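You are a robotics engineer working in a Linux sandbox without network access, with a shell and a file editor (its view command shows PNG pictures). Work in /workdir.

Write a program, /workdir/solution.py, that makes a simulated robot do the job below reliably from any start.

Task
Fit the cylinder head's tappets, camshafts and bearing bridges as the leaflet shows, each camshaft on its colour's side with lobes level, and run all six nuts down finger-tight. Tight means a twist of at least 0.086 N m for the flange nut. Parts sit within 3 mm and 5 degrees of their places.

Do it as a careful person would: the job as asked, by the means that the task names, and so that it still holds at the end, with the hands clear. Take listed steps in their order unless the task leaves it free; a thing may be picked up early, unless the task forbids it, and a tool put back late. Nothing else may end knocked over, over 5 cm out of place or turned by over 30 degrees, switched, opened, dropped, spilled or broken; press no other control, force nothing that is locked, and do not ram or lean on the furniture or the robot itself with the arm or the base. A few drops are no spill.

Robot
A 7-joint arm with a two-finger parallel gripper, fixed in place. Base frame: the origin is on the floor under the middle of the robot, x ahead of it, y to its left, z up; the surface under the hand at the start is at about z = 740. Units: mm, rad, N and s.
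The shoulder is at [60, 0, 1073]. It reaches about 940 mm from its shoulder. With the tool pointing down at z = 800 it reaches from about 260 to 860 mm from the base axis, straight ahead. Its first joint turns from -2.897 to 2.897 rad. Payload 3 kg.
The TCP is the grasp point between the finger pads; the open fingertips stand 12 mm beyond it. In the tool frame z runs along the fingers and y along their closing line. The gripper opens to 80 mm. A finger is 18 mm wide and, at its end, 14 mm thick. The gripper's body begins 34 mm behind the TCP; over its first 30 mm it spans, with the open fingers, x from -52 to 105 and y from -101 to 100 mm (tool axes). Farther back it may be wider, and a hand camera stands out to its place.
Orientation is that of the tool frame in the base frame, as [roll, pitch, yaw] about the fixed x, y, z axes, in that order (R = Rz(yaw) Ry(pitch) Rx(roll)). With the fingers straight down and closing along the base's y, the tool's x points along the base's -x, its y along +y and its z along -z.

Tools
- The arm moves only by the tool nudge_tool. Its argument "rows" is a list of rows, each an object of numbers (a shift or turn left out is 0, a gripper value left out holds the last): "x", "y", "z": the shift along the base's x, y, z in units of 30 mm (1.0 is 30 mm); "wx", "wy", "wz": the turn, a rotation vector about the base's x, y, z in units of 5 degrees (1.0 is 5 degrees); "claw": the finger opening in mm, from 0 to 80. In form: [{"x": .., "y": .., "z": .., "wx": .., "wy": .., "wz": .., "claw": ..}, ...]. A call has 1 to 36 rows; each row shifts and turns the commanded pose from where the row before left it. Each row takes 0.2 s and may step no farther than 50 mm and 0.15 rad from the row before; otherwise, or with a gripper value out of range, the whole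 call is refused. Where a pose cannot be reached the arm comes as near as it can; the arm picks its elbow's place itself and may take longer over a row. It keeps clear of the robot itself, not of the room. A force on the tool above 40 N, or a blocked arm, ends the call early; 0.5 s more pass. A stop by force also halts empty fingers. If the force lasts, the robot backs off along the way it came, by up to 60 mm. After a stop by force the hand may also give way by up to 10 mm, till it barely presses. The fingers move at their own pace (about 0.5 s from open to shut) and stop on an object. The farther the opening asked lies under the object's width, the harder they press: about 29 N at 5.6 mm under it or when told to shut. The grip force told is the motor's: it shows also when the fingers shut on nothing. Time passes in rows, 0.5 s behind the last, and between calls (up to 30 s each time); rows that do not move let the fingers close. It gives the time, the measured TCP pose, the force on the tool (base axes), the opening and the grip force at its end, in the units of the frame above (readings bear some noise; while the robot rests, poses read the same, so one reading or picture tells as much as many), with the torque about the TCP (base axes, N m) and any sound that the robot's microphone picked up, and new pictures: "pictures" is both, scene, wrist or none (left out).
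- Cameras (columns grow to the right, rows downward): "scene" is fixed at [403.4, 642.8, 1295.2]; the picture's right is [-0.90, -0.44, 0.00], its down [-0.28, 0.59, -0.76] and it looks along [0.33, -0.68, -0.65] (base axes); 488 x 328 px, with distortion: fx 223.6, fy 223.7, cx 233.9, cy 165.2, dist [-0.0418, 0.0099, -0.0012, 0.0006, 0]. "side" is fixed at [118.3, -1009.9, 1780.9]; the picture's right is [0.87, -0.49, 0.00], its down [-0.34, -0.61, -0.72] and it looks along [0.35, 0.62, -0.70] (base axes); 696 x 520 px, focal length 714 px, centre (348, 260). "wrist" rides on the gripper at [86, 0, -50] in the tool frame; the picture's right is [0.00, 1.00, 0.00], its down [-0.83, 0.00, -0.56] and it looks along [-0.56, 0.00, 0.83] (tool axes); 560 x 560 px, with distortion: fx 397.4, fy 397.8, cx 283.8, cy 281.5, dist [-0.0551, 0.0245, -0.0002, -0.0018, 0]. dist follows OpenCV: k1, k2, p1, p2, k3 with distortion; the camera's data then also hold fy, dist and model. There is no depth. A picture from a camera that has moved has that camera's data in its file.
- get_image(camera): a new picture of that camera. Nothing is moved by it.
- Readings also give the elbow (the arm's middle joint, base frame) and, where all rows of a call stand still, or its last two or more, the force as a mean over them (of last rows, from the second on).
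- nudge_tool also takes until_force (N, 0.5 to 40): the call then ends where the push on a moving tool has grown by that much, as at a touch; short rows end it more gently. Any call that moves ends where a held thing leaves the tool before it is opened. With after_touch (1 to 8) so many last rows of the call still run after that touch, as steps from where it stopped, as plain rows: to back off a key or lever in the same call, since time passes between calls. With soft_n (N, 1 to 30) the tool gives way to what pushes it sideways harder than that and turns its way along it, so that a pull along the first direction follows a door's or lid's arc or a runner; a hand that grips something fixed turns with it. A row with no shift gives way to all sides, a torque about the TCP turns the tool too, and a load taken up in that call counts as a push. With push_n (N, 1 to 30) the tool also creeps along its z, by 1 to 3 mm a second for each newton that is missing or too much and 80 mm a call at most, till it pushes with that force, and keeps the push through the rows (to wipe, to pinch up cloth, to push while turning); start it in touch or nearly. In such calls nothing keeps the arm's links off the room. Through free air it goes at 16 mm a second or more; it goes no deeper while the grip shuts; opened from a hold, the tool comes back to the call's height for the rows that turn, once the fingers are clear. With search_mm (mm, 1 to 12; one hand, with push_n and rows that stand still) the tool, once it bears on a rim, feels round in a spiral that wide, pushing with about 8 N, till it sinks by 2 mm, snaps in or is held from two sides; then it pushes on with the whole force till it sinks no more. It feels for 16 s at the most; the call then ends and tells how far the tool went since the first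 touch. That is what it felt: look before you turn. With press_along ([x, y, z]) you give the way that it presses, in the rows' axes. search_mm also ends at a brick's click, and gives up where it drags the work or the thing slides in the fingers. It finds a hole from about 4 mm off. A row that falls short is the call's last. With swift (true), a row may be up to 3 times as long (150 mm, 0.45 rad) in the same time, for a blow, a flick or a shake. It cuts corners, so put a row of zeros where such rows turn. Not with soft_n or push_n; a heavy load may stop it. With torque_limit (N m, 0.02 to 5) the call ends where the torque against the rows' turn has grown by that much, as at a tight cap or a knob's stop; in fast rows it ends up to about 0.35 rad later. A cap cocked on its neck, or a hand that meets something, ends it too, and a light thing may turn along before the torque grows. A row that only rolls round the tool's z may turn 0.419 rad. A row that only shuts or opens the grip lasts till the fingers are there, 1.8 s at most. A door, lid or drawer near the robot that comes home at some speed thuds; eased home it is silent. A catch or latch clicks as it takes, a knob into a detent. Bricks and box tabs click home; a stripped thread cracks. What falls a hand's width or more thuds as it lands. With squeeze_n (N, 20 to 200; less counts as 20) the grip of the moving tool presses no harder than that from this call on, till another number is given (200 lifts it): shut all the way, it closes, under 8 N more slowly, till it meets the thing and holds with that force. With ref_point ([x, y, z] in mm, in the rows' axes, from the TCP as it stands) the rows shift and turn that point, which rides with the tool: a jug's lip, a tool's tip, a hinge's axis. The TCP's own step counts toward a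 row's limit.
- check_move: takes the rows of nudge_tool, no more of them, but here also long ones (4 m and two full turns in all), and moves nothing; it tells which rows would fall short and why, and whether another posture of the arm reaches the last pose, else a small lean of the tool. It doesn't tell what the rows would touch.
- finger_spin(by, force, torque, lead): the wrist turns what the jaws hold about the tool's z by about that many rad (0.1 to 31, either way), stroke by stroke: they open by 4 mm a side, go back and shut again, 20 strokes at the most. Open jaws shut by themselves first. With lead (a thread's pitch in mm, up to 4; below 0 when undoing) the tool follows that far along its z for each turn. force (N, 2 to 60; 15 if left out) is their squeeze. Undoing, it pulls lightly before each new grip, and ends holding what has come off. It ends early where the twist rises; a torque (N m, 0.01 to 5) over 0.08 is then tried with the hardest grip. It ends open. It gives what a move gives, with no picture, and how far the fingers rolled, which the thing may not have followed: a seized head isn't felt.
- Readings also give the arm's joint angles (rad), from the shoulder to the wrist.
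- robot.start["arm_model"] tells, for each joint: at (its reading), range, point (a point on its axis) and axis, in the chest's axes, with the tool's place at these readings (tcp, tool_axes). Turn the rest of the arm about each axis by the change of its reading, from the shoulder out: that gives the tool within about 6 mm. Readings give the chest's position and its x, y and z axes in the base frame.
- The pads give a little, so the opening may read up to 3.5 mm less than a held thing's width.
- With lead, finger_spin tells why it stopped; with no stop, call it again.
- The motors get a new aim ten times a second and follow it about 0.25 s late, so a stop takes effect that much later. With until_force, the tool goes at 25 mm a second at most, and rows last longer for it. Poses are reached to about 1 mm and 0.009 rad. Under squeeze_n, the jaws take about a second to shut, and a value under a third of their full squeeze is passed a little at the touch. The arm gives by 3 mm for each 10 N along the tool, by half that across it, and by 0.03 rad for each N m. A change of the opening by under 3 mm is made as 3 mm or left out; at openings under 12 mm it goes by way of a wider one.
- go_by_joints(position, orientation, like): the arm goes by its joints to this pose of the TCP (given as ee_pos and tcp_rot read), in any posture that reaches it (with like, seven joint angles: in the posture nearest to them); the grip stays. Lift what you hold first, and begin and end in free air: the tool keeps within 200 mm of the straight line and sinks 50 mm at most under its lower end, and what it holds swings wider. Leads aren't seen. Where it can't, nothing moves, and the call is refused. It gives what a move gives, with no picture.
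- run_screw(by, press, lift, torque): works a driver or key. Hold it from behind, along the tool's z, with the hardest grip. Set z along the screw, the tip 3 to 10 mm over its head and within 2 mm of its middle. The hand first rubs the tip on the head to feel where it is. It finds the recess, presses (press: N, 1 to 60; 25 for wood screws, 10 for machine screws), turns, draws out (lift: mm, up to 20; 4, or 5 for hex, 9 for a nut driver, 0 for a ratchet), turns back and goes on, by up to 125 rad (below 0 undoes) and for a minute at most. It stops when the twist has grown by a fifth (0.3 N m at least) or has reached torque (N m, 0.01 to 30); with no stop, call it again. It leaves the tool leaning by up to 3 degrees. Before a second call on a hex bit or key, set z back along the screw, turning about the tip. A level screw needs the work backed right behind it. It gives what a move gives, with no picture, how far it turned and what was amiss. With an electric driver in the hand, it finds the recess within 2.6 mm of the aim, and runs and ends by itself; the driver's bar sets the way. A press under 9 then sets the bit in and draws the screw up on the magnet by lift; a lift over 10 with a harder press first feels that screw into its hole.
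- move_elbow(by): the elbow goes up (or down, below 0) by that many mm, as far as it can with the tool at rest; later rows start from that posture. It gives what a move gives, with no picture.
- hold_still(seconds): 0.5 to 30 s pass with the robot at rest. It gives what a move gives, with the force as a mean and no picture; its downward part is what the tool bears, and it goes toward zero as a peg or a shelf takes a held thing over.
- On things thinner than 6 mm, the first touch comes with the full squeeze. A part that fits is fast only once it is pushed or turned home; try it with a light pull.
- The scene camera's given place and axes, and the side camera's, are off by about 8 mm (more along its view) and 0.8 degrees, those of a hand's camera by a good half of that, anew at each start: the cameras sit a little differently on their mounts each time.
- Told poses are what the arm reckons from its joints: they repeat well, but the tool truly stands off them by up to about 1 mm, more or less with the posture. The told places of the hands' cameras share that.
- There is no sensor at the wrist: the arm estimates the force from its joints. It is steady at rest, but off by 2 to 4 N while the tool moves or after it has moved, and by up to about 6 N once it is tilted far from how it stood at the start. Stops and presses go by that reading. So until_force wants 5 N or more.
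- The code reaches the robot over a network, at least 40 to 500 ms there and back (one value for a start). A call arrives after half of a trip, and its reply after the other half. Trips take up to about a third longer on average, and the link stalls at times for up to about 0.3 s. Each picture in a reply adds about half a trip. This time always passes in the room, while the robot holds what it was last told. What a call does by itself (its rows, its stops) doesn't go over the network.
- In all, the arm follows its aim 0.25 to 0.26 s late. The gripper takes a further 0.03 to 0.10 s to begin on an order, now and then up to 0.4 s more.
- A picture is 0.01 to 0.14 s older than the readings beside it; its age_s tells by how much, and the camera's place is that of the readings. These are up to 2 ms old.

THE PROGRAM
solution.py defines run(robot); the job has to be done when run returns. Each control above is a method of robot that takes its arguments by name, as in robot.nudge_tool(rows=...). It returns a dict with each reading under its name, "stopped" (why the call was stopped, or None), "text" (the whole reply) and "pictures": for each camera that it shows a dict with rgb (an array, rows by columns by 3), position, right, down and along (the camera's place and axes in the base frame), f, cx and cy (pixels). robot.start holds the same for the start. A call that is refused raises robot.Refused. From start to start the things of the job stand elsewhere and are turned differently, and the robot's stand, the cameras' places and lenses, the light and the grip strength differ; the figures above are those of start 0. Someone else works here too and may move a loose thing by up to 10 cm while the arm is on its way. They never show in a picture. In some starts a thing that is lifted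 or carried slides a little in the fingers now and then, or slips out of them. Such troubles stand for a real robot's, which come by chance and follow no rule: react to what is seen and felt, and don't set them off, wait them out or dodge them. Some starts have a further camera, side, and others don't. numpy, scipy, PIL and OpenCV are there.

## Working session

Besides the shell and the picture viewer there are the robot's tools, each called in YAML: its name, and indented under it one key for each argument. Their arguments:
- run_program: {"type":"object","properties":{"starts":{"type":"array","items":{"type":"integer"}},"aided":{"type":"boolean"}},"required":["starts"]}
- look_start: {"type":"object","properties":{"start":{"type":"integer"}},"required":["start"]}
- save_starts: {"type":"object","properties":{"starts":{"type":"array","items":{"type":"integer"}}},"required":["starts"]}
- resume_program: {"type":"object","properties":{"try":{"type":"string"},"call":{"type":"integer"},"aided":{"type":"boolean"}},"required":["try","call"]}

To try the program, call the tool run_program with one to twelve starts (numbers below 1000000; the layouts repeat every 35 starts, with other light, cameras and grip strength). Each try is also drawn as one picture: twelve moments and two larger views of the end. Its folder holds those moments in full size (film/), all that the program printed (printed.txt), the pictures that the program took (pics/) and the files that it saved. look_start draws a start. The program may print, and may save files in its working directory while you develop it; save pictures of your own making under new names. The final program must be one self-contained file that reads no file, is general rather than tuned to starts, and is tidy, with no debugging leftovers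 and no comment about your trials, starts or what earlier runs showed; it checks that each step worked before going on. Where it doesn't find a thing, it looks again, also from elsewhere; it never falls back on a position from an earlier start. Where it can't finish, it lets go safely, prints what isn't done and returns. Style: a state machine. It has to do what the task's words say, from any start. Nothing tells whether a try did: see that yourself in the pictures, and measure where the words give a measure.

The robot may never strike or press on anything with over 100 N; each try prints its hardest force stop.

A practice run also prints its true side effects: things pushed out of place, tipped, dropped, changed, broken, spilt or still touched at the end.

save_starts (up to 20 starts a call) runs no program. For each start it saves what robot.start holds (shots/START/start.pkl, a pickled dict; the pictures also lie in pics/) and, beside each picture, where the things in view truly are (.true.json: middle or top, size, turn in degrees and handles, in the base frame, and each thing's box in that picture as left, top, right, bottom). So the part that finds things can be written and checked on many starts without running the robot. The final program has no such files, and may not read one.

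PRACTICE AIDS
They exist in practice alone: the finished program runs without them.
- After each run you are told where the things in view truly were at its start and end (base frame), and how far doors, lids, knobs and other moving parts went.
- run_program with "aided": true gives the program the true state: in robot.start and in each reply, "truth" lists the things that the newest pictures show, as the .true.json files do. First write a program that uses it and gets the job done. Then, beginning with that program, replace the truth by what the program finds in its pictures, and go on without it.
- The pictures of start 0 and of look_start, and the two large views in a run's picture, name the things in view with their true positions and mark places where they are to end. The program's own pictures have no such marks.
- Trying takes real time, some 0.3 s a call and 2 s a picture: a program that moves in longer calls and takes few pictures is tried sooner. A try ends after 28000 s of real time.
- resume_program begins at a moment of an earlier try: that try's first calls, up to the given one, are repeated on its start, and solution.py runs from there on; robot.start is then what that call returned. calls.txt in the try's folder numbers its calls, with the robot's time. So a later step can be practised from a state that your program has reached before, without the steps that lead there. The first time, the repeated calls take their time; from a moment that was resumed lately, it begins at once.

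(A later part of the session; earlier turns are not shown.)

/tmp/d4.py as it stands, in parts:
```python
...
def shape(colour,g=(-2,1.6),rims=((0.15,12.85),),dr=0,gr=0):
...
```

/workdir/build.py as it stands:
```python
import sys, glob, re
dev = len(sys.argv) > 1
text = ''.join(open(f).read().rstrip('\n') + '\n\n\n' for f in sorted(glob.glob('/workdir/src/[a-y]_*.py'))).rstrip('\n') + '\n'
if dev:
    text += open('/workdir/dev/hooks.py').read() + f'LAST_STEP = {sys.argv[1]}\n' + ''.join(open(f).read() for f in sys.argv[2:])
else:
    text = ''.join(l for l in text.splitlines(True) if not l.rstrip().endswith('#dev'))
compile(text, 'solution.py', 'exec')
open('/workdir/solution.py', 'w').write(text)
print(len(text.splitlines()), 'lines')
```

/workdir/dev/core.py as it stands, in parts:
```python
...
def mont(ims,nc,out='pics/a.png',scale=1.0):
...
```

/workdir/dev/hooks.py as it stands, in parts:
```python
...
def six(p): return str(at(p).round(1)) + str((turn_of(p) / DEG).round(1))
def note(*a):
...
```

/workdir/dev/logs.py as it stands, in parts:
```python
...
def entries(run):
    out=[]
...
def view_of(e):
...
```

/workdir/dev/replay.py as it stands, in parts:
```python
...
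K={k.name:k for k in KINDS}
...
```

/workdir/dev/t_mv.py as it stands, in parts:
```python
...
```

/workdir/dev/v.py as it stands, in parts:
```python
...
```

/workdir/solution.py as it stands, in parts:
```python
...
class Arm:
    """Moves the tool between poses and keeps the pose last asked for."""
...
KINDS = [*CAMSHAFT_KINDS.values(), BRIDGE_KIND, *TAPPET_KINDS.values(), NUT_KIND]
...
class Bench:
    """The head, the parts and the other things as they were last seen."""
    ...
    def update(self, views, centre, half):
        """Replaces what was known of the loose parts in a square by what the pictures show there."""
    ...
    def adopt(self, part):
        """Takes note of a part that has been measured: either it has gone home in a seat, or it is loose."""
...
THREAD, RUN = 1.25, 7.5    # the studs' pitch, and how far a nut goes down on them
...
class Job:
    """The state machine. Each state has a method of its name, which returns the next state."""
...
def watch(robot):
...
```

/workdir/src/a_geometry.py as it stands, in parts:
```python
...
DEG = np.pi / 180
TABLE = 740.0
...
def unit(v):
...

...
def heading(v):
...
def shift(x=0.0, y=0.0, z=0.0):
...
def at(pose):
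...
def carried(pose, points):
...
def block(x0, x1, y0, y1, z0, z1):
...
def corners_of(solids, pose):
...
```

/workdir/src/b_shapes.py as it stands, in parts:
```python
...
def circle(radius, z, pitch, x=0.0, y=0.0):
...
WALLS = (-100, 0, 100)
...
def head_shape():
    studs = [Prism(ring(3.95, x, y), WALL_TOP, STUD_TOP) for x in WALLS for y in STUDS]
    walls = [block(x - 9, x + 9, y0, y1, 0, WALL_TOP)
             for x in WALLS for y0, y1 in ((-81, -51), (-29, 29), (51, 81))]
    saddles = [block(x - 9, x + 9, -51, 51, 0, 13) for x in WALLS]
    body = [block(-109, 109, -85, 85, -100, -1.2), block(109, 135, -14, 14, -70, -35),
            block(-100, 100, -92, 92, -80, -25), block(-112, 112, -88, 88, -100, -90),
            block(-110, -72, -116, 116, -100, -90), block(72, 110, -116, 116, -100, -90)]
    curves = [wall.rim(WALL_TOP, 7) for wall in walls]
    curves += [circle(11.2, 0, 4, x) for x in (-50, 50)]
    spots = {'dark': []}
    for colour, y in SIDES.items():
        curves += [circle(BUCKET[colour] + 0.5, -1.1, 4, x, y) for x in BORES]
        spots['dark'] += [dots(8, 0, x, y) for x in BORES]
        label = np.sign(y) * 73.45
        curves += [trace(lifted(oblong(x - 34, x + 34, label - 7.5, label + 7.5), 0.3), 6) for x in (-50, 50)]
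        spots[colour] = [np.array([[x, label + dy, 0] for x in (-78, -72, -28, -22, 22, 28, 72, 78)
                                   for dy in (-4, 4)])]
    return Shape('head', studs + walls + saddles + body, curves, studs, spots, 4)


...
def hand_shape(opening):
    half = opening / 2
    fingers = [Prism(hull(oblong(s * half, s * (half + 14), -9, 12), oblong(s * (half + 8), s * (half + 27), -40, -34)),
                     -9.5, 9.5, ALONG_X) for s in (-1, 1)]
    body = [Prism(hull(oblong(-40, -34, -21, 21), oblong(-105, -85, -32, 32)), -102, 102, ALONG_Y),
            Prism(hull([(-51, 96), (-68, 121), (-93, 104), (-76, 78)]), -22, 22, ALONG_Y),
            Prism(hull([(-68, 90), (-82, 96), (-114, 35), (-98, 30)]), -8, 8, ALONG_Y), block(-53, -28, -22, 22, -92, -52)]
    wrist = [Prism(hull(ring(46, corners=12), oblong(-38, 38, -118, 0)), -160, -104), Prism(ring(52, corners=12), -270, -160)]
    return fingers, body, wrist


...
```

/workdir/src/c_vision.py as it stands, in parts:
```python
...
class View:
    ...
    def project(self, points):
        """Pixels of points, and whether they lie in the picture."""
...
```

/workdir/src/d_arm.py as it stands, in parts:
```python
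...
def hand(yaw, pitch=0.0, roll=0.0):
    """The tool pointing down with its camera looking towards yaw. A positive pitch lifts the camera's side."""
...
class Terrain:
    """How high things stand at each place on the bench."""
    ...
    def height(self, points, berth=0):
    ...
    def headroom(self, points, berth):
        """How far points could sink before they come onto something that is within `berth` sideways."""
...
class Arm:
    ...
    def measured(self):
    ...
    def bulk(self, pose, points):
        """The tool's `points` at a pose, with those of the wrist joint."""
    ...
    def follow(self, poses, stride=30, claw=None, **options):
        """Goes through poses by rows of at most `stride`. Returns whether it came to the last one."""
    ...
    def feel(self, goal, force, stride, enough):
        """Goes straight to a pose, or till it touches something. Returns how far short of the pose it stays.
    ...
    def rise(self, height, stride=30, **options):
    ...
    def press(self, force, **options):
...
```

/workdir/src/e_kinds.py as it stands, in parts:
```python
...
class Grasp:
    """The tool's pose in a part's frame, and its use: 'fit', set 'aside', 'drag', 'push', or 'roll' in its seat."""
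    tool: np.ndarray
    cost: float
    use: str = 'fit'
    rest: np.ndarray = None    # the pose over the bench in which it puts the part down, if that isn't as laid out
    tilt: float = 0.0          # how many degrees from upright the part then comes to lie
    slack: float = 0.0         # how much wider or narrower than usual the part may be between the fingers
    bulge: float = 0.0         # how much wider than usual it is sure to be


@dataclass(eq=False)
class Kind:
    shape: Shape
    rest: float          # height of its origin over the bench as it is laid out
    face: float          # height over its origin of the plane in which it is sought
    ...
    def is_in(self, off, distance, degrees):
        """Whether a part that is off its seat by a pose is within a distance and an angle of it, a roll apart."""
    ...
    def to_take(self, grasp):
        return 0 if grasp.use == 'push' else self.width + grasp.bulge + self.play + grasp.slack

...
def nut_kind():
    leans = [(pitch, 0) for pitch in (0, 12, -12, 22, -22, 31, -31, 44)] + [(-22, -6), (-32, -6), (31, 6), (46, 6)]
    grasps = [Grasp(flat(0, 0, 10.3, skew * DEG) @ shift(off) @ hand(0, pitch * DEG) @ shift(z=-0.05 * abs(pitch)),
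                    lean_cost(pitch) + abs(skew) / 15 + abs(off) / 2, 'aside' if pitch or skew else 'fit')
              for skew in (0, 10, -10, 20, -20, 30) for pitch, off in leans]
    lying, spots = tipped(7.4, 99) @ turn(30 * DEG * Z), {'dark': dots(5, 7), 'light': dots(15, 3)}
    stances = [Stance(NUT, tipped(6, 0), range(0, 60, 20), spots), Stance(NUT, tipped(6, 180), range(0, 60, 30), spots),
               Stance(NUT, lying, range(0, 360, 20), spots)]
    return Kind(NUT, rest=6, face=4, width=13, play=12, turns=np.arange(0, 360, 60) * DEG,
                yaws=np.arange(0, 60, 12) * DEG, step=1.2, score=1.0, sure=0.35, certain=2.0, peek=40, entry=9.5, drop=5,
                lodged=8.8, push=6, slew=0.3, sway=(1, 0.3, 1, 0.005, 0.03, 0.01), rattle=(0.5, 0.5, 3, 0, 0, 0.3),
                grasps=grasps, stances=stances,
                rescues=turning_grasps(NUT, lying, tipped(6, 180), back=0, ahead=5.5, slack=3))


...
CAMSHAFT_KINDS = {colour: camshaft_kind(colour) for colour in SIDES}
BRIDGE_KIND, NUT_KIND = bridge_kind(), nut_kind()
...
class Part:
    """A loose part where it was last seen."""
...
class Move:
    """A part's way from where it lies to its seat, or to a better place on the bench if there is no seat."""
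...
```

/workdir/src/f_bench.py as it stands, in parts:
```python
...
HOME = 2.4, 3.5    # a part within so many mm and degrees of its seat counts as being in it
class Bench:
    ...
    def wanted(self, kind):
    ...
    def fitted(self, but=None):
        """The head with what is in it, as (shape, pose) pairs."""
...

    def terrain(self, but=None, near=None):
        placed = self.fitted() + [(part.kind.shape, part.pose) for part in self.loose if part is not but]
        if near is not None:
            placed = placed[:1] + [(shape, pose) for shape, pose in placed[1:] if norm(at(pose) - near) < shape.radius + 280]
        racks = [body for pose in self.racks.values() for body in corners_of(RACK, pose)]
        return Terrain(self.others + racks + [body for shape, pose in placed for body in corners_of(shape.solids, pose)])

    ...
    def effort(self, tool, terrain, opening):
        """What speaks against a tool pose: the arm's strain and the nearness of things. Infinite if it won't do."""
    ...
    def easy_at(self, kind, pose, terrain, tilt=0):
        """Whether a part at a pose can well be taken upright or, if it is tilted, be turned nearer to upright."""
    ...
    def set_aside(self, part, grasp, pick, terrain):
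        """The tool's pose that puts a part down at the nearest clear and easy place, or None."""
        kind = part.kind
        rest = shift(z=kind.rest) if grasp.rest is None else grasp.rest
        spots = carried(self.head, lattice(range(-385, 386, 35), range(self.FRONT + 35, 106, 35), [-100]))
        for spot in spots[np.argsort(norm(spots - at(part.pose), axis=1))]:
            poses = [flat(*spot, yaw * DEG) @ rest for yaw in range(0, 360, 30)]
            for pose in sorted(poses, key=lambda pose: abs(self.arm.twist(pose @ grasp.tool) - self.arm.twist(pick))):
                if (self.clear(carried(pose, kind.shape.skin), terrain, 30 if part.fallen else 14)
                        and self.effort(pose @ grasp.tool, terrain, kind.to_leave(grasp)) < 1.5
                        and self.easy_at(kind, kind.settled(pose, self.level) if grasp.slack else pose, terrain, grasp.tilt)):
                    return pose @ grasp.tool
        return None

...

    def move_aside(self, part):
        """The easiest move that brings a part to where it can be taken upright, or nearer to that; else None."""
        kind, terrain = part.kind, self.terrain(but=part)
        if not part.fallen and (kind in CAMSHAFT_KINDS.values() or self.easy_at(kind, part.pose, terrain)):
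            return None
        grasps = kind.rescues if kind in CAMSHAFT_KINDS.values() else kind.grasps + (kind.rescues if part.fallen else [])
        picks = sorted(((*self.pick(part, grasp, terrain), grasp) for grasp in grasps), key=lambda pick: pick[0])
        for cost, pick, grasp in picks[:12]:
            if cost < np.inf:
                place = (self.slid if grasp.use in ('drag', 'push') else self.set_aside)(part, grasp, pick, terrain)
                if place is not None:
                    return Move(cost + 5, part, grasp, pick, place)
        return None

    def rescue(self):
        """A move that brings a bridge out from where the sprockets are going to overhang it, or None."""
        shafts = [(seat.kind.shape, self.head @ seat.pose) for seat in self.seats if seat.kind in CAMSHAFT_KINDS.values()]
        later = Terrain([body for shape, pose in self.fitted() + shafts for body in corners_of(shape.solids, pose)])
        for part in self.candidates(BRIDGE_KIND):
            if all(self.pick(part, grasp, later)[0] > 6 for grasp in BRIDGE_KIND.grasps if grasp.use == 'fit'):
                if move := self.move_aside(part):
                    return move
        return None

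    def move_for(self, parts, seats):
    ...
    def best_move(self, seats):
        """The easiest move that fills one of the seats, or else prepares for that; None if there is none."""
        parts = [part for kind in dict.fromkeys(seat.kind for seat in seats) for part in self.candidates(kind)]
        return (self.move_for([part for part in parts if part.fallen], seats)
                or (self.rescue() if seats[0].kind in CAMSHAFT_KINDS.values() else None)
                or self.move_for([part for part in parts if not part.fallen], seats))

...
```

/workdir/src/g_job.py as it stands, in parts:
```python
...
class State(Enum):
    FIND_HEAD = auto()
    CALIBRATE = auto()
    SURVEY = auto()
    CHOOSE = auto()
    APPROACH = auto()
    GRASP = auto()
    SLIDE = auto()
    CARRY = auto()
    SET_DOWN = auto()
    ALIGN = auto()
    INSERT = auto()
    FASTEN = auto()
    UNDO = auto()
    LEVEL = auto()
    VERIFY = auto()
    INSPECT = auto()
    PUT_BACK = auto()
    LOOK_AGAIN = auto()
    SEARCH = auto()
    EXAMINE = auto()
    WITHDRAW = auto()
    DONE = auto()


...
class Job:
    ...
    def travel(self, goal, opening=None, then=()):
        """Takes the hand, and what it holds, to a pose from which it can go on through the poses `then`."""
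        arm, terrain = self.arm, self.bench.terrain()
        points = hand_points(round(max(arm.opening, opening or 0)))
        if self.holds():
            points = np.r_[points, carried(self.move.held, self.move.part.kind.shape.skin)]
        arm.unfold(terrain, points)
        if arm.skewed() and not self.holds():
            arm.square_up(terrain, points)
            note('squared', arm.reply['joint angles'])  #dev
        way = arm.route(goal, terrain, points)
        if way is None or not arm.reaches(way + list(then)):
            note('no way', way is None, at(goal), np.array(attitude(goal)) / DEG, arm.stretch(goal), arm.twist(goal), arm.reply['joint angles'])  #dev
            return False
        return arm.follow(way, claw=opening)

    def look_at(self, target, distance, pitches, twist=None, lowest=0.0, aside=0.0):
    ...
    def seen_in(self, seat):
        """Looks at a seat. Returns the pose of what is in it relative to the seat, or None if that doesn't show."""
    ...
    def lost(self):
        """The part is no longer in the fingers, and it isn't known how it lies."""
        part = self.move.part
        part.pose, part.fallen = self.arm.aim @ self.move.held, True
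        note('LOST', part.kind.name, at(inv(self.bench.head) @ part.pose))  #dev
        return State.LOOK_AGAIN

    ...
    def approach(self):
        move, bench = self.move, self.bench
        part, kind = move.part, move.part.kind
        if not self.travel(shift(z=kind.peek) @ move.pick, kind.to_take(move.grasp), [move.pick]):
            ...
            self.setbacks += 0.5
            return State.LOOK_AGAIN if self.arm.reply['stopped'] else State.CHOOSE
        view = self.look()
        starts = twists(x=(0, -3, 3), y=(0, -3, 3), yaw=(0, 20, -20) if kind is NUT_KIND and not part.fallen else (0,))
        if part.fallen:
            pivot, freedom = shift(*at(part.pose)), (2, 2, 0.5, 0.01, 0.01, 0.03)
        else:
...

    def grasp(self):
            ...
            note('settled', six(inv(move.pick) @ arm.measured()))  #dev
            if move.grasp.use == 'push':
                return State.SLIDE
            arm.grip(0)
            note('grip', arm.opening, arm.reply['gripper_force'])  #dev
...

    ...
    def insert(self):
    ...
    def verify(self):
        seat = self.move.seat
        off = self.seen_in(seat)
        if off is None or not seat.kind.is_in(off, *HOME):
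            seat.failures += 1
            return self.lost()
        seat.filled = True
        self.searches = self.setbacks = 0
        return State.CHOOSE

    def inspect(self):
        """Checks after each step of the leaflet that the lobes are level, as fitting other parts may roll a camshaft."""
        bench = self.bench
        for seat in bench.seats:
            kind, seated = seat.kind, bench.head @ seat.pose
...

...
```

```bash
cd /workdir && cp -r src old/src_023 && cat dev/x_esc.py; cat dev/x_drop2.py; cat rep; cat ev; grep -nE "^ *[0-9]+" runs/023_start420/calls.txt | awk 'NR<3'; grep -E " (30[5-7])\.[0-9]+" runs/023_start420/calls.txt | head -5
```

```text
def run(robot):
    watch(robot)
    job = Job.__new__(Job); arm = job.arm = Arm.__new__(Arm); job.robot = arm.robot = robot; arm.reply = robot.start
    arm.shoulder = np.array([60., 0, 1073]); arm.aim = arm.measured(); job.move = None
    near = at(arm.aim)[1] < 300
    job.bench = Bench(arm, flat(547.9, 195.5, 840.3, -45 * DEG) if near else flat(399.9, 476.1, 841, 0))
    for seat in job.bench.seats: seat.filled = seat.step < (4 if near else 7)
    def show(tag): r = arm.reply; print(tag, r.get('time'), r['ee_pos'], np.array(attitude(arm.aim)) / DEG, r['joint angles'], round(arm.twist(arm.aim) / DEG), round(arm.stretch(arm.aim, True)))
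    show('start')
    unfold = arm.unfold
    def u(*a): unfold(*a); show('unfolded')
    arm.unfold = u
    job.correction = np.eye(4)
    print(len(job.look_at(np.r_[at(arm.aim)[:2], 755], 400, (24, 16, 32, 8), 0, 980))); show('end')

DROP = {'tappet': 0.6, 'camshaft': 0.8, 'bridge': 0.8, 'nut': 0.7}
class Dropper(Job):
    def __init__(self, robot):
        super().__init__(robot); self.rng = np.random.default_rng(int(abs(robot.start['ee_pos'][1]) * 10) + SEED); self.done = set()
    def carry(self):
        move, arm, kind = self.move, self.arm, self.move.part.kind
        key = (kind.name, self.bench.wanted(kind))
        if not move.seat or key in self.done: return super().carry()
        self.done.add(key)
        if self.rng.uniform() > DROP[kind.name.split()[-1]]: return super().carry()
        arm.rise(kind.peek - 15, 10)
        if not self.holds(): return self.lost()
        goal = shift(z=kind.entry + 7) @ move.goal @ inv(move.held)
        points = np.r_[hand_points(round(arm.opening)), carried(move.held, kind.shape.skin)]
        way = arm.route(goal, self.bench.terrain(), points)
        rows = arm.rows(arm.aim, way, 30, 0.145)
        n = int(self.rng.uniform(0.0, 0.8) ** 2 * len(rows))
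        rows = rows[:n + 3]; rows[n]['claw'] = kind.width + 12.0
        for i in range(0, len(rows), 36): arm.reply = self.robot.nudge_tool(rows=rows[i:i + 36])
        arm.aim = arm.measured()
        note('DROP', kind.name)
        return self.lost()
    def fasten(self):
        if QUICK:
            self.arm.spin(by=7, force=20, torque=TORQUE, lead=THREAD); self.arm.rise(40, 15); return self.fitted()
        return super().fasten()
    def choose(self):
        s = super().choose()
        if s is State.WITHDRAW:
            note('GIVEUP', [(x.kind.name, x.failures) for x in self.bench.next_seats()], self.setbacks, self.searches)
            for seat in self.bench.next_seats(): seat.filled = True
            self.searches = self.setbacks = 0
            return State.CHOOSE
        return s
def run(robot):
    watch(robot)
    Dropper(robot).run()
SEED, QUICK = 0, True
#!/bin/bash
# rep batch: one summary per run
for r in /workdir/runs/$1_*; do n=$(basename $r)
echo "== $n nd=$(grep -c 'Not done' $r/printed.txt) cam $(grep 'verify .*camshaft' $r/notes.txt | tail -2 | sed -E 's/.*\]\[ *([-0-9.]+) .*/\1/' | tr '\n' ' ') nutz $(grep 'verify nut' $r/notes.txt | sed -E 's/.*nut (q[0-9.]+) \[ *[-0-9.]+ +[-0-9.]+ +([-0-9.]+) *\].*/\2/' | tr '\n' ' ') $(grep -v 'Not done' $r/printed.txt | tail -1 | cut -c1-100)"
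/workdir/ev $n 0 99999 ${2:-100} | grep -vE "leads *$|move (nut|bridge).*(aside|drag) c" | head -${3:-12}; grep -E " (search|level|undo) " $r/notes.txt | grep -v '#' | cut -c1-60 | head -4; done
#!/bin/bash
# ev run from to width: only the troubles
awk -v a=${2:-0} -v b=${3:-99999} '$1>=a && $1<=b' /workdir/runs/$1/notes.txt | grep -E "LOST|MISSED|leads|examined|aside|GIVEUP|== SEARCH|== PUT_BACK|limit|undo|no way" | sed 's/  */ /g; s/\[ /[/g; s/\. / /g; s/\.\]/]/g' | awk '/no way/{if(w++)next} !/no way/{w=0} {print}' | sed -E 's/(leads|examined)( [^|]*\|[^|]*)\|.*/\1\2/' | cut -c1-${4:-130}
1:1 12.4 s check_move
2:2 15.4 s nudge_tool
186 306.3 s nudge_tool
187 306.4 s get_image
```

```bash
cd /workdir && python3 - <<'EOF'
import re
def sub(f, a, b, n=1):
    s=open('src/'+f).read(); assert s.count(a)>=1, (f,a); assert n!=1 or s.count(a)==1,(f,a,s.count(a)); open('src/'+f,'w').write(s.replace(a,b))
sub('b_shapes.py','block(109, 135, -14, 14, -70, -35)','block(109, 135, -14, 14, -58, -29)')
sub('b_shapes.py','block(-53, -28, -22, 22, -92, -52)','block(-53, -28, -22, 22, -92, -44)')
sub('e_kinds.py','lodged=8.8','lodged=11')
sub('e_kinds.py',"""'fit', set 'aside', 'drag', 'push', or 'roll' in its seat.\"\"\"""","""'fit', 'aside', 'drag', 'push', 'wipe' or 'roll' in its seat.\"\"\"""")
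sub('e_kinds.py','''    bulge: float = 0.0         # how much wider than usual it is sure to be
''','''    bulge: float = 0.0         # how much wider than usual it is sure to be

    @property
    def shut(self):
        """Whether the part is only touched, with the fingers shut."""
        return self.use in ('push', 'wipe')
''')
sub('e_kinds.py',"return 0 if grasp.use == 'push' else","return 0 if grasp.shut else",2)
sub('f_bench.py','''    def terrain(self, but=None, near=None):''','''    def way_out(self, body):
        """The shortest level shift that brings a part's points out from under the head and the sprockets."""
        roof = Terrain([corners for shape, pose in self.fitted() for corners in corners_of(shape.solids, pose)])
        ways = carried(shift(*-at(self.head)) @ self.head, [X, -X, Y, -Y])
        steps = (length * way for length in range(0, 50, 5) for way in ways if body[:, 2].min() < TABLE + 20)
        return next((step for step in steps if roof.height(body + step, 2).max() < TABLE + 20), 0 * Z)

    def terrain(self, but=None, near=None):''')
sub('f_bench.py','''        for spot in spots[np.argsort(norm(spots - at(part.pose), axis=1))]:
''','''        for _, place in self.missed:
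            spots = spots[norm(spots - place, axis=1) > 30]
        for spot in spots[np.argsort(norm(spots - at(part.pose), axis=1))]:
''')
sub('f_bench.py','''    def move_aside(self, part):''','''    def wipe(self, part, terrain):
        """The easiest move that draws a small part from the head with the shut fingertips on its top, or None."""
        def remoteness(point):
            return (np.abs(carried(inv(self.head), point)[:2]) - (109, 88)).max()

        body = carried(part.pose, part.kind.shape.skin)
        top = np.r_[at(part.pose)[:2], body[:, 2].max() + 1]
        moves = []
        for yaw, pitch, beyond in product(range(0, 360, 15), (58, 48, -30), (0.4, 0.2, 0)):
            lean = hand(heading(self.head[:, 0]) + yaw * DEG, pitch * DEG)
            way = unit(lean[:3, 2] * (-1, -1, 0))
            pick = shift(*top - beyond * part.kind.width / 2 * way) @ lean @ shift(np.copysign(9.5, pitch), 0, -12)
            place, gain = shift(*45 * way) @ pick, remoteness(top + 45 * way) - remoteness(top)
            if gain > 20 and terrain.height(body + 25 * way).max() < min(TABLE + 20, body[:, 2].min() + 3):
                cost = 30 - 4 * beyond - gain / 15 + self.effort(pick, terrain, 0) + self.effort(place, terrain, 0)
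                moves.append(Move(cost, part, Grasp(inv(part.pose) @ pick, cost, 'wipe'), pick, place))
        return min((move for move in moves if move.cost < np.inf), key=lambda move: move.cost, default=None)

    def move_aside(self, part):''')
sub('f_bench.py','''                    return Move(cost + 5, part, grasp, pick, place)
        return None
''','''                    return Move(cost + 5, part, grasp, pick, place)
        return None if kind.long else self.wipe(part, terrain)
''')
sub('f_bench.py','''        """A move that brings a bridge out from where the sprockets are going to overhang it, or None."""''',
'''        """A move that takes a bridge off the studs, or from where the sprockets are going to overhang it; or None."""''')
sub('f_bench.py',"if all(self.pick(part, grasp, later)[0] > 6 for","if part.seat or all(self.pick(part, grasp, later)[0] > 6 for")
sub('f_bench.py','''        return (self.move_for([part for part in parts if part.fallen], seats)
                or (self.rescue() if seats[0].kind in CAMSHAFT_KINDS.values() else None)
''','''        return ((self.rescue() if seats[0].kind in CAMSHAFT_KINDS.values() else None)
                or self.move_for([part for part in parts if part.fallen], seats)
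''')
sub('f_bench.py',"if not part.fallen and (kind in CAMSHAFT_KINDS.values() or self.easy_at(kind, part.pose, terrain)):",
 "if not (part.fallen or part.seat) and (kind in CAMSHAFT_KINDS.values() or self.easy_at(kind, part.pose, terrain)):")
sub('g_job.py','''    SLIDE = auto()
''','''    SLIDE = auto()
    WIPE = auto()
''')
sub('g_job.py','''        part.pose, part.fallen = self.arm.aim @ self.move.held, True
''','''        part.pose, part.fallen = self.arm.aim @ self.move.held, True
        self.step = None
''')
sub('g_job.py','''            if move.grasp.use == 'push':
                return State.SLIDE
''','''            if move.grasp.shut:
                return State.WIPE if move.grasp.use == 'wipe' else State.SLIDE
''')
sub('g_job.py','''    def carry(self):
        move, arm, kind = self.move, self.arm, self.move.part.kind
''','''    def wipe(self):
        move, arm = self.move, self.arm
        step = shift(*at(move.place) - at(move.pick))
        arm.press(7)
        note('pressed', six(inv(move.pick) @ arm.measured()), arm.reply['force'])  #dev
        arm.follow([step @ arm.aim], 4, push_n=7, press_along=[0, 0, -1])
        note('wiped', at(arm.measured()) - at(move.place), arm.reply['force'])  #dev
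        move.part.pose, move.part.fallen = step @ move.part.pose, True
        arm.rise(move.part.kind.peek, 15)
        return State.LOOK_AGAIN

    def carry(self):
        move, arm, kind = self.move, self.arm, self.move.part.kind
        out = self.bench.way_out(carried(arm.aim @ move.held, kind.shape.skin))
        if out.any():
            note('draw out', out)  #dev
            arm.feel(shift(*out + 5 * Z) @ arm.aim, 10, 5, 50)
''')
sub('g_job.py','''        """Checks after each step of the leaflet that the lobes are level, as fitting other parts may roll a camshaft."""
        bench = self.bench
''','''        """Checks the camshafts after each step of the leaflet and after a mishap, as either may disturb them."""
        bench = self.bench
        bridged = bench.wanted(BRIDGE_KIND) < len(WALLS)
''')
sub('g_job.py','''                off = self.seen_in(seat)
                if off is not None and abs''','''                off = self.seen_in(seat)
                if (off is None or not kind.is_in(off, *HOME)) and not bridged and seat.failures < 4:
                    seat.filled, seat.failures = False, seat.failures + 1
                    self.leads, self.step = [Part(kind, seated, fallen=True)], None
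                    return State.EXAMINE
                if off is not None and abs''')
EOF
python3 build.py 6; python3 dev/t_mv.py 023_start420:306; grep -h "verify .*camshaft" runs/023*/notes.txt runs/017*/notes.txt | awk '{print $5}' | sort | uniq -c | head -8
```

```text
2081 lines
023_start420:306 red tappet [-132.   53.  -86.] t90 0s wipe c27.1 [105.  58.  -0.] -> [-175.   42.  -86.] t90
      4 q0.64
      1 q0.65
      2 q0.66
      4 q0.67
      6 q0.68
      4 q0.69
      5 q0.70
      7 q0.71
```

```bash
cd /workdir && cat > dev/mk_resume.py <<'EOF'
"""mk_resume.py RUN t tag LAST [extra python]: builds solution.py so that it goes on from the logged state; prints the call."""
from replay import *
import base64, subprocess
run,t,tag,last=sys.argv[1:5]; t=float(t)
E=entries(run); e=next(e for e in E if e['tag']==tag and e['t']>=t-0.6)
r=pickle.load(open(f"shots/{int(run.split('start')[1])%35}/start.pkl",'rb'))
st={k:e[k] for k in('head','filled','racks','loose','kind','items','spot')}
st['others']=[x for x in E if 'others' in x][0]['others']; st['correction']=inv(e['told'])@e['camera']
class Q: start=r
st['shoulder']=Arm(Q).shoulder
blob=base64.b64encode(pickle.dumps(st)).decode()
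open('dev/x_res.py','w').write(f'''
import base64
def run(robot):
    watch(robot)
    st = pickle.loads(base64.b64decode("{blob}")); K = {{k.name: k for k in KINDS}}
    robot.start.update({{'chest position': st['shoulder'], 'arm_model': {{'point': [[0, 0, 0]]}}, 'chest axes': np.eye(3)}})
    job = Job(robot); job.correction = st['correction']
    b = job.bench = Bench(job.arm, st['head']); b.others = st['others']; b.racks = {{K[n]: p for n, p in st['racks'].items()}}
    b.loose = [Part(K[n], p, sc, fallen=f) for n, p, sc, f in st['loose']]
    for seat, f in zip(b.seats, st['filled']): seat.filled = f
    if {tag=='examine'} and st['items']: b.adopt(Part(K[st['kind']], st['items'][0][1], 3, 0.7, fallen=True))
    job.find_head = lambda: State.CHOOSE
    {sys.argv[5] if len(sys.argv)>5 else 'pass'}
    job.run()
''')
subprocess.run(['python3','build.py',last,'dev/x_res.py'])
calls=[l.split() for l in open(f'runs/{run}/calls.txt')]
print([c for c in calls if float(c[1])<=e['t']+0.5][-2:])
EOF
python3 dev/mk_resume.py 023_start420 306 examine 3
```

```text
2095 lines
[['186', '306.3', 's', 'nudge_tool'], ['187', '306.4', 's', 'get_image']]
```

resume_program:
  try: "023_start420"
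  call: 187

```text
start 420: the program ran to its end; ended at 1858 s after 731 calls; force stops 1, the hardest at 48 N; side effects: none; picture: runs/024_start420/film.png
truly, at the start (base frame, mm): blue inlet camshaft middle [601.0, -408.0, 781.0], turned -79.0 degrees; wide bucket tappet middle [521.0, 308.0, 753.0], turned -87.0 degrees; wide bucket tappet middle [619.0, 159.0, 753.0], turned -91.0 degrees; wide bucket tappet middle [665.0, 240.0, 753.0], turned -89.0 degrees; wide bucket tappet middle [703.0, 45.0, 753.0], turned -86.0 degrees; red exhaust camshaft middle [673.0, -393.0, 781.0], turned -79.0 degrees; narrow bucket tappet middle [611.0, 221.0, 753.0], turned -95.0 degrees; narrow bucket tappet middle [653.0, 78.0, 753.0], turned -75.0 degrees; narrow bucket tappet middle [617.0, 302.0, 753.0], turned -92.0 degrees; narrow bucket tappet middle [721.0, 176.0, 753.0], turned -94.0 degrees; bearing bridge middle [492.0, 245.0, 751.0], turned -75.0 degrees; bearing bridge middle [439.0, 183.0, 751.0], turned -94.0 degrees; bearing bridge middle [492.0, 110.0, 751.0], turned -68.0 degrees; flange nut middle [378.0, -260.0, 746.0], turned -85.0 degrees; flange nut middle [520.0, -257.0, 746.0], turned -87.0 degrees; flange nut middle [460.0, -312.0, 746.0], turned -55.0 degrees
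truly, at the end (base frame, mm): blue inlet camshaft middle [601.0, -408.0, 781.0], turned -79.0 degrees; wide bucket tappet middle [615.0, -131.0, 835.0], turned -130.0 degrees; wide bucket tappet middle [615.0, -69.0, 835.0], turned -107.0 degrees; wide bucket tappet middle [615.0, -31.0, 835.0], turned -178.0 degrees; wide bucket tappet middle [615.0, -169.0, 835.0], turned -176.0 degrees; red exhaust camshaft middle [673.0, -393.0, 781.0], turned -79.0 degrees; narrow bucket tappet middle [628.0, 32.0, 754.0], turned -44.0 degrees; narrow bucket tappet middle [535.0, -131.0, 835.0], turned -83.0 degrees; narrow bucket tappet middle [535.0, -31.0, 835.0], turned -137.0 degrees; narrow bucket tappet middle [535.0, -69.0, 835.0], turned -123.0 degrees; bearing bridge middle [492.0, 245.0, 751.0], turned -75.0 degrees; bearing bridge middle [439.0, 183.0, 751.0], turned -94.0 degrees; bearing bridge middle [492.0, 110.0, 751.0], turned -68.0 degrees; flange nut middle [378.0, -260.0, 746.0], turned -85.0 degrees; flange nut middle [520.0, -257.0, 746.0], turned -87.0 degrees; flange nut middle [460.0, -312.0, 746.0], turned -55.0 degrees
Not done: the red tappet at [ 69. -40.] mm from the middle of the head.
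Not done: the blue camshaft at [ 0. 40.] mm from the middle of the head.
Not done: the red camshaft at [  0. -40.] mm from the middle of the head.
Not done: the bridge at [-100.    0.] mm from the middle of the head.
Not done: the bridge at [0. 0.] mm from the middle of the head.
Not done: the bridge at [100.   0.] mm from the middle of the head.
Not done: the nut at [  0. -69.] mm from the middle of the head.
Not done: the nut at [ 0. 69.] mm from the middle of the head.
Not done: the nut at [-100.  -69.] mm from the middle of the head.
Not done: the nut at [-100.   69.] mm from the middle of the head.
Not done: the nut at [100. -69.] mm from the middle of the head.
Not done: the nut at [100.  69.] mm from the middle of the head.
```

```bash
cd /workdir && ./n 024_start420 300 620 170 | grep -vE "align|settled| head q|^[0-9]+ # " | head -70;  ./n 024_start420 300 1900 170 | grep -E "STOP"
```

```text
311 peek q0.00 [0. 0. -0.][0. -0. 0.]
311 MISSED red tappet [-131.7 53.2 -86. ]
326 have red tappet 2 [-179. 78.]1.53
326 have nut 6 [287. -195.]1.49 [258. -118.]1.34 [212. -115.]1.30 [160. -197.]1.26 [157. -55.]1.26 [128. -125.]1.20 [-85. -194.]1.11
326 leads q0.70 s3.00 [-132. 53. -86.] t90 | q0.33 s1.77 [-192. 85. -87.] t175 | q0.46 s1.71 [20. 72. 12.] t92 | q0.51 s1.87 [-127. 58. -86.] t92 | q0.44 s1.58 [-120. 46.
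353 squared [0.024, -0.346, -0.009, 2.131, -0.003, 1.356, -0.791]
366 examined q0.64 s2.64 [-131.4 53. -85.8] t93 | q0.37 s1.60 [-121.6 43.2 -85.8] t90 | q0.26 s1.40 [-95.5 88.4 36.5] t178 | q0.25 s1.38 [-86.2 95.6 -78. ] t1 | q0.17 s1.
366 move red tappet [-131.4 53. -86. ] wipe c27.1 [105. 58. -0.] -> aside 0.0 [-174.9 41.3 -86. ] [-165. 58. 0.]
377 peek q0.00 [-0. 0. -0.][0. 0. 0.]
377 MISSED red tappet [-131.4 53. -86. ]
392 have red tappet 2 [-179. 78.]1.53
392 have nut 6 [287. -195.]1.49 [258. -118.]1.34 [212. -115.]1.30 [160. -197.]1.26 [157. -55.]1.26 [128. -125.]1.20 [-85. -194.]1.11 [-85. 99.]1.01
392 leads q0.64 s2.64 [-131. 53. -86.] t90 | q0.39 s1.91 [-191. 87. -87.] t175 | q0.43 s1.63 [20. 73. 13.] t92 | q0.36 s1.62 [-120. 46. -87.] t92 | q0.16 s1.49 [-102. 17.
422 examined q0.60 s2.56 [-132. 53.3 -86.1] t90 | q0.38 s1.53 [-117.9 45.5 -86.3] t90 | q0.26 s1.40 [-95.6 89.1 36.9] t179 | q0.20 s1.34 [-88.9 95.4 12. ] t179 | q0.19 s1
422 move red tappet [-132. 53.3 -86. ] wipe c26.5 [105. 58. -0.] -> aside 0.0 [-175.4 41.7 -86. ] [-165. 58. 0.]
434 peek q0.00 [0. 0. -0.][0. 0. -0.]
434 MISSED red tappet [-132. 53.3 -86. ]
448 have red tappet 2 [-179. 78.]1.53
448 have nut 6 [287. -195.]1.49 [258. -118.]1.34 [212. -115.]1.30 [160. -197.]1.26 [157. -55.]1.26 [128. -125.]1.20 [-85. -194.]1.11 [-85. 99.]1.01
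448 leads q0.60 s2.56 [-132. 53. -86.] t90 | q0.51 s2.19 [-191. 86. -88.] t176 | q0.39 s1.63 [-117. 49. -88.] t93 | q0.44 s1.57 [19. 72. 13.] t92 | q0.15 s1.46 [-103. 17.
479 examined q0.58 s2.54 [-131.7 53.2 -86.4] t92 | q0.34 s1.55 [-121.9 43.3 -86.4] t90 | q0.21 s1.34 [-89.6 94.5 12.5] t177 | q0.24 s1.33 [-95.7 88.6 37.1] t178 | q0.21 s
479 move red tappet [-131.7 53.2 -86. ] wipe c27.1 [105. 58. -0.] -> aside 0.0 [-175.2 41.6 -86. ] [-165. 58. 0.]
490 peek q0.00 [-0. -0. -0.][0. 0. -0.]
490 MISSED red tappet [-131.7 53.2 -86. ]
505 have red tappet 2 [-179. 78.]1.53
505 have nut 6 [287. -195.]1.49 [258. -118.]1.34 [212. -115.]1.30 [160. -197.]1.26 [157. -55.]1.26 [128. -125.]1.20 [-85. -194.]1.11 [-85. 99.]1.01
505 leads q0.58 s2.54 [-132. 53. -86.] t90 | q0.39 s1.88 [-191. 87. -87.] t176 | q0.45 s1.70 [19. 73. 13.] t93 | q0.36 s1.59 [-120. 46. -87.] t93 | q0.24 s1.56 [-56. 66. 
531 squared [0.021, -0.342, -0.007, 2.126, -0.002, 1.358, -0.787]
543 examined q0.38 s1.60 [-121.5 42.8 -85.6] t89 | q0.58 s2.52 [-131.6 52.9 -86. ] t92 | q0.23 s1.36 [-94.6 36.4 25.8] t179 | q0.19 s1.33 [-88.4 95.6 11.5] t178 | q0.20 s
562 examined q0.20 s1.48 [-191. 85.2 -88.2] t1
577 examined q0.24 s1.37 [1.2 42.3 26. ] t178 | q0.16 s1.30 [2.3 51.4 36.7] t178 | q0.19 s1.26 [-9. 79.1 68.3] t178 | q0.19 s1.24 [-24.6 69.7 12.2] t179
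594 examined q0.46 s1.75 [-121.8 44.9 -88.1] t93 | q0.26 s1.48 [-95.6 58. 68.6] t179 | q0.20 s1.45 [-95.7 41. 25.7] t178 | q0.42 s1.41 [-124.5 60.6 -86.5] t92 | q0.24 s1.
594 move red tappet [-121.8 44.9 -86. ] wipe c31.0 [90. 58. 0.] -> aside 0.0 [-166.8 44.9 -86. ] [-180. 58. -0.]
608 peek q0.00 [0. 0. 0.][-0. 0. 0.]
608 MISSED red tappet [-121.8 44.9 -86. ]
1221 STOP stopped in row 30: the force on the tool passed its limit at 48 N (the readings are from after the stop); the commanded pose is now the measured one [636.7, 26.
```

```bash
cd /workdir && ./n 024_start420 1170 1240 200 | grep -vE "align|settled| head q|have" | head -20; python3 dev/v.py -s 0.8 -c 3 024_start420:0,7
```

```text
1184 examined q0.58 s1.89 [-121.6 63.1 -86.9] t90 | q0.39 s1.58 [-110.2 38.8 -77. ] t176 | q0.30 s1.47 [-82.1 93.6 -77.9] t2 | q0.26 s1.43 [-118.3 49.8 -76.1] t92 | q0.23 s1.25 [-92.3 44.6 27.4] t88 |
1184 # 123 examine
1184 # 124 examine
1184 # 125 examine
1184 move red tappet [-187.5 84.2 -87. ] fit c2.9 [-75. -0. -0.] -> [31. -40. -5.] [0. -0. -0.]
1195 peek q0.79 [0.4 0.4 0.2][0. 0. 0.]
1195 # 126 peek
1198 down 0.00 [1.8 0.2 -1.2][-0.4 0.4 -0. ]
1200 grip 26.90 27.40
1202 held red tappet q0.82 [0.4 0.4 0.1][0.1 -1. 0. ] w 26.90
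1202 # 127 held
1207 held red tappet q0.90 [0.4 0.3 0.1][0.3 -1. -0. ] w 26.90
1207 # 128 held
1208 held red tappet q0.89 [0.3 0.4 0.2][0.3 -1. -0. ] w 26.90
1208 # 130 held
1211 insert gap 9.00 [1.1 0.4 -9. ][0. 0.2 -0. ] [0.5, 1.4, -0.3]
1213 verify red tappet q0.94 [0. -0.1 0.1][-0.3 -0.7 0. ] 
1213 # 132 verify
1213 move red tappet [-121.6 63.1 -86. ] wipe c29.0 [90. 58. 0.] -> aside 0.0 [-166.6 63.1 -86. ] [-180. 58. -0.]
1221 STOP stopped in row 30: the force on the tool passed its limit at 48 N (the readings are from after the stop); the commanded pose is now the measured one [636.7, 26.9, 838.3] [-1.0, 2.5, 1.9]
```

View /workdir/pics/a.png

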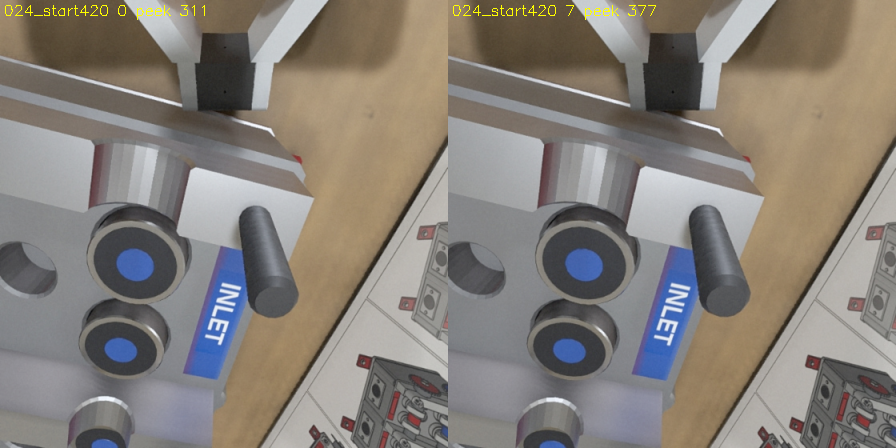

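```bash
cd /workdir && cat > dev/t_ledge.py <<'EOF'
from logs import *
ims=[]
for run,i in (('024_start420',0),('023_start420',61),('023_start427',188),('023_start427',180)):
    E=entries(run); e=E[i]; v=view_of(e); head=[x for x in E if 'head' in x][0]['head']
    im=cv2.resize((255*(v.rgb[...,::-1]/255.)**0.7).astype(np.uint8),None,fx=1.5,fy=1.5,interpolation=cv2.INTER_CUBIC)
    sg=-1 if '420' in run else 1
    for (x,z),col in (((109,24),(0,255,0)),((109,0),(0,255,255)),((112,-1),(0,0,255)),((112,-90),(255,0,255))):
        pts=np.c_[np.full(18,sg*x),np.linspace(-85,85,18),np.full(18,z)]
        px,ok=v.project(carried(head,pts))
        for p in px[ok]: cv2.circle(im,tuple(np.rint((p+.5)*1.5-.5).astype(int)),2,col,-1)
    ims.append(im)
mont(ims,2)
EOF
python3 dev/t_ledge.py
```

```text
(no output)
```

View /workdir/pics/a.png

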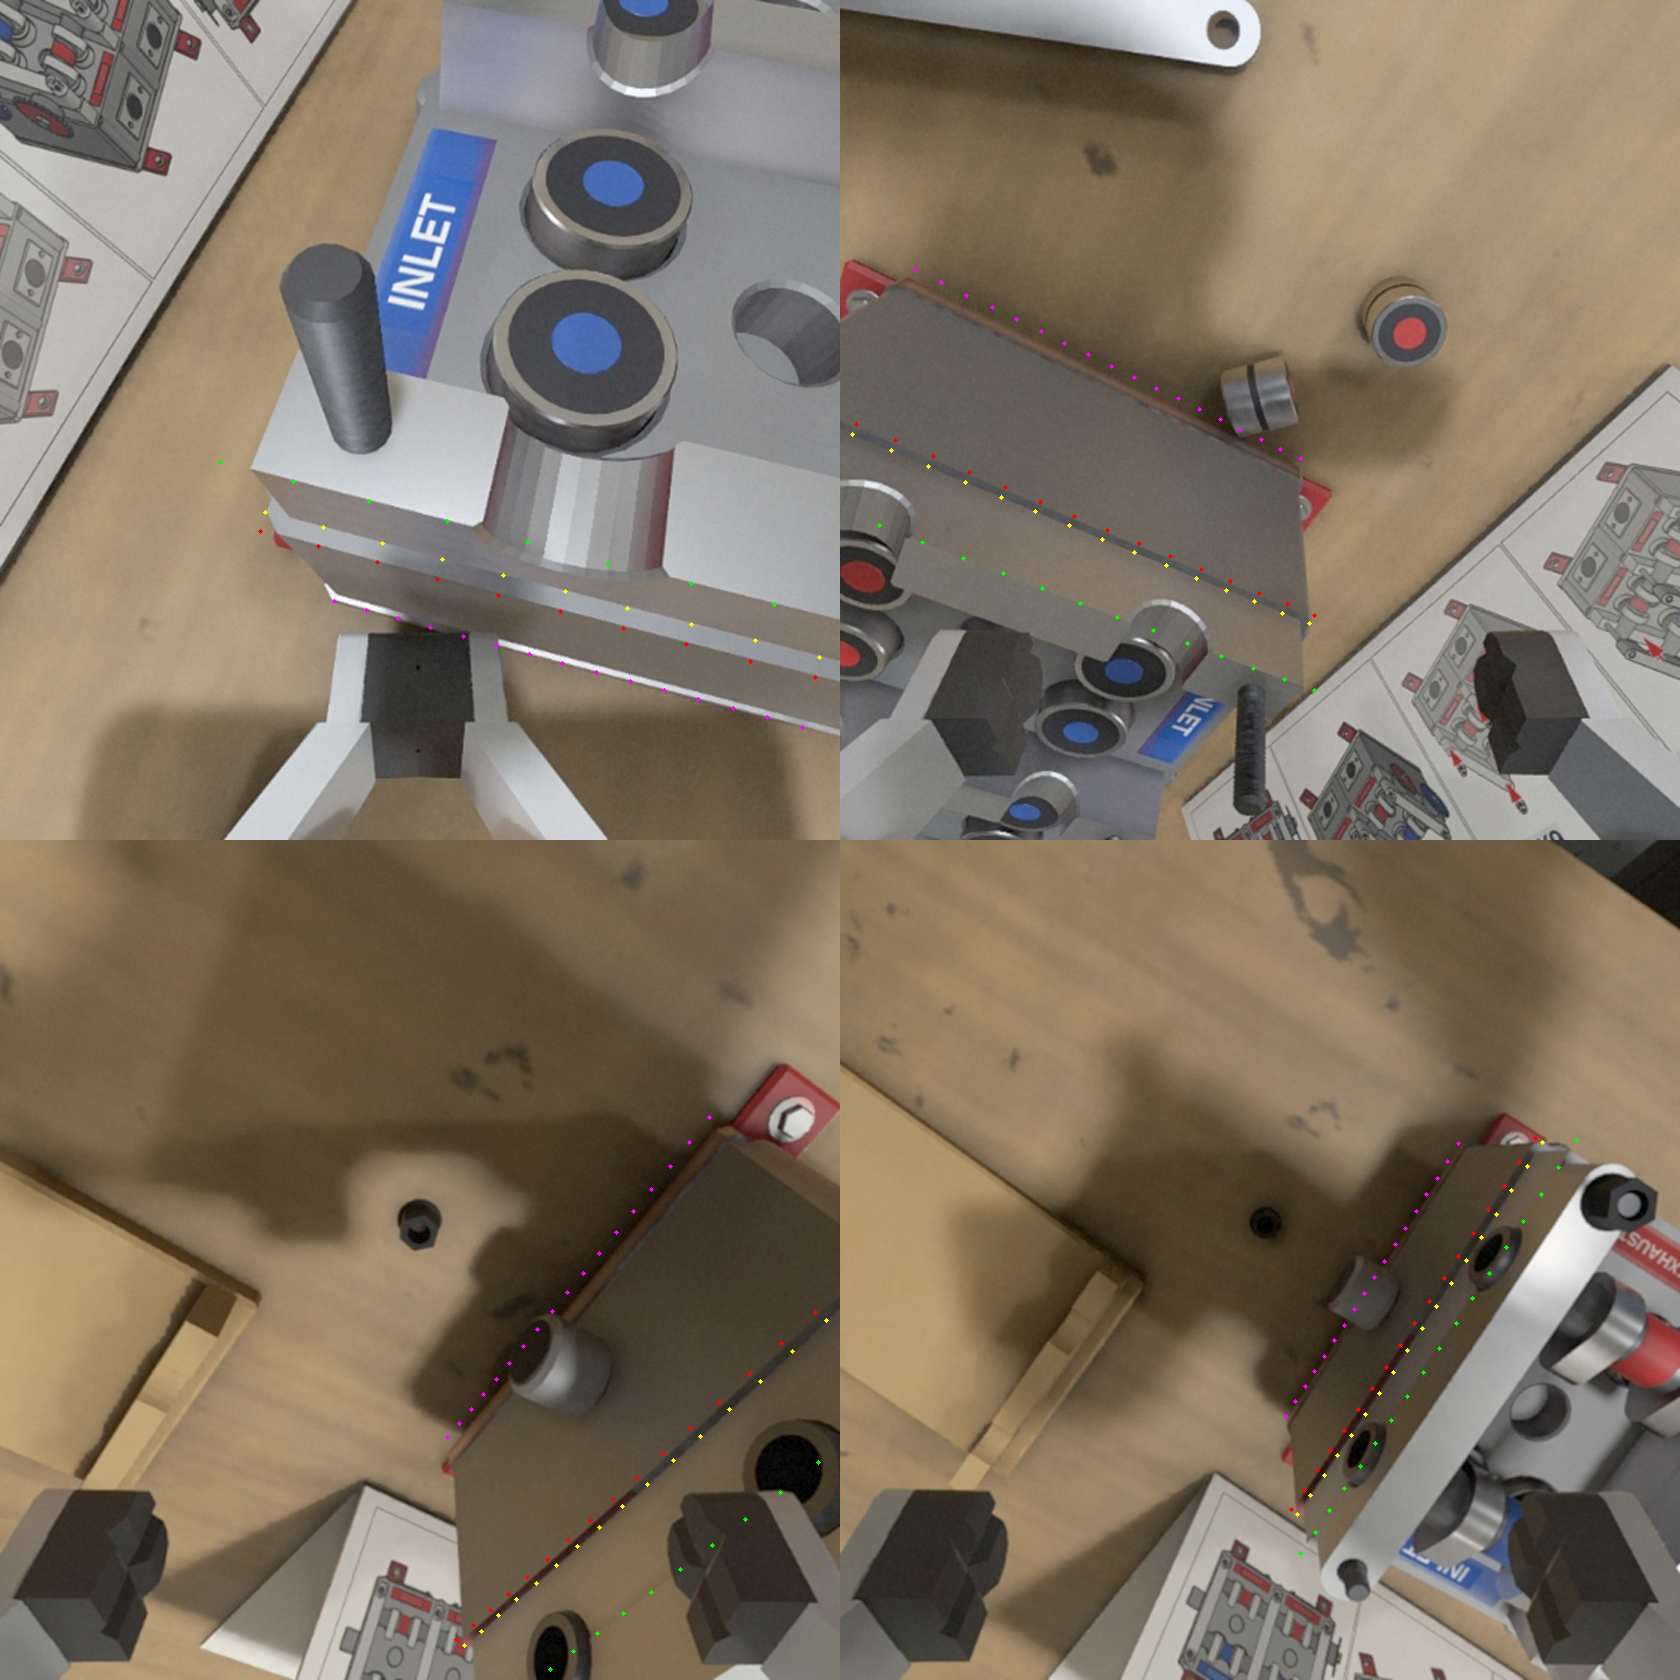

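```bash
cd /workdir && cat > dev/ed.py <<'EOF'
def sub(f, a, b, n=1):
    s=open('/workdir/src/'+f).read(); assert s.count(a)>=1, (f,a); assert s.count(a)==n,(f,a,s.count(a)); open('/workdir/src/'+f,'w').write(s.replace(a,b))
EOF
python3 - <<'EOF'
import sys; sys.path.insert(0,'dev'); from ed import sub
sub('b_shapes.py','block(-109, 109, -85, 85, -100, -1.2)','block(-111, 111, -85, 85, -100, -1.2)')
sub('b_shapes.py','block(-112, 112, -88, 88, -100, -90)','block(-112, 112, -88, 88, -100, -78)')
sub('g_job.py','''        return arm.follow(way, claw=opening)
''','''        if len(way) > 1 and terrain.headroom(arm.bulk(goal, points), 6) < 0:    # it ends close beside something
            return arm.follow(way[:-1], claw=opening) and arm.feel(goal, 10, 5, 0) < 3
        return arm.follow(way, claw=opening)
''')
sub('g_job.py','''            return State.LOOK_AGAIN if self.arm.reply['stopped'] else State.CHOOSE
''','''            return State.LOOK_AGAIN if self.arm.reply['stopped'] else State.CHOOSE
        if move.grasp.use == 'wipe':
            return State.WIPE
''')
sub('g_job.py','''            if move.grasp.shut:
                return State.WIPE if move.grasp.use == 'wipe' else State.SLIDE
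''','''            if move.grasp.use == 'push':
                return State.SLIDE
''')
sub('g_job.py','''        step = shift(*at(move.place) - at(move.pick))
        arm.press(7)
        note('pressed', six(inv(move.pick) @ arm.measured()), arm.reply['force'])  #dev
        arm.follow([step @ arm.aim], 4, push_n=7, press_along=[0, 0, -1])
        note('wiped', at(arm.measured()) - at(move.place), arm.reply['force'])  #dev
        move.part.pose, move.part.fallen = step @ move.part.pose, True
''','''        if arm.feel(move.pick, 8, 5, 4) < 4:
            arm.press(7)
            note('pressed', at(arm.measured()) - at(move.pick), arm.reply['force'])  #dev
            arm.follow([move.place @ inv(move.pick) @ arm.aim], 4, push_n=7, press_along=[0, 0, -1])
            note('wiped', at(arm.measured()) - at(move.place), arm.reply['force'])  #dev
        self.bench.shunned.append(move.pick)
        move.part.pose, move.part.fallen = move.goal, True
''')
EOF
python3 dev/mk_resume.py 023_start420 306 examine 3; sed -i 's/^    job.run()/    job.setbacks = 9; job.run()/' dev/x_res.py; python3 build.py 3 dev/x_res.py
```

```text
2100 lines
[['186', '306.3', 's', 'nudge_tool'], ['187', '306.4', 's', 'get_image']]
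2100 lines
```

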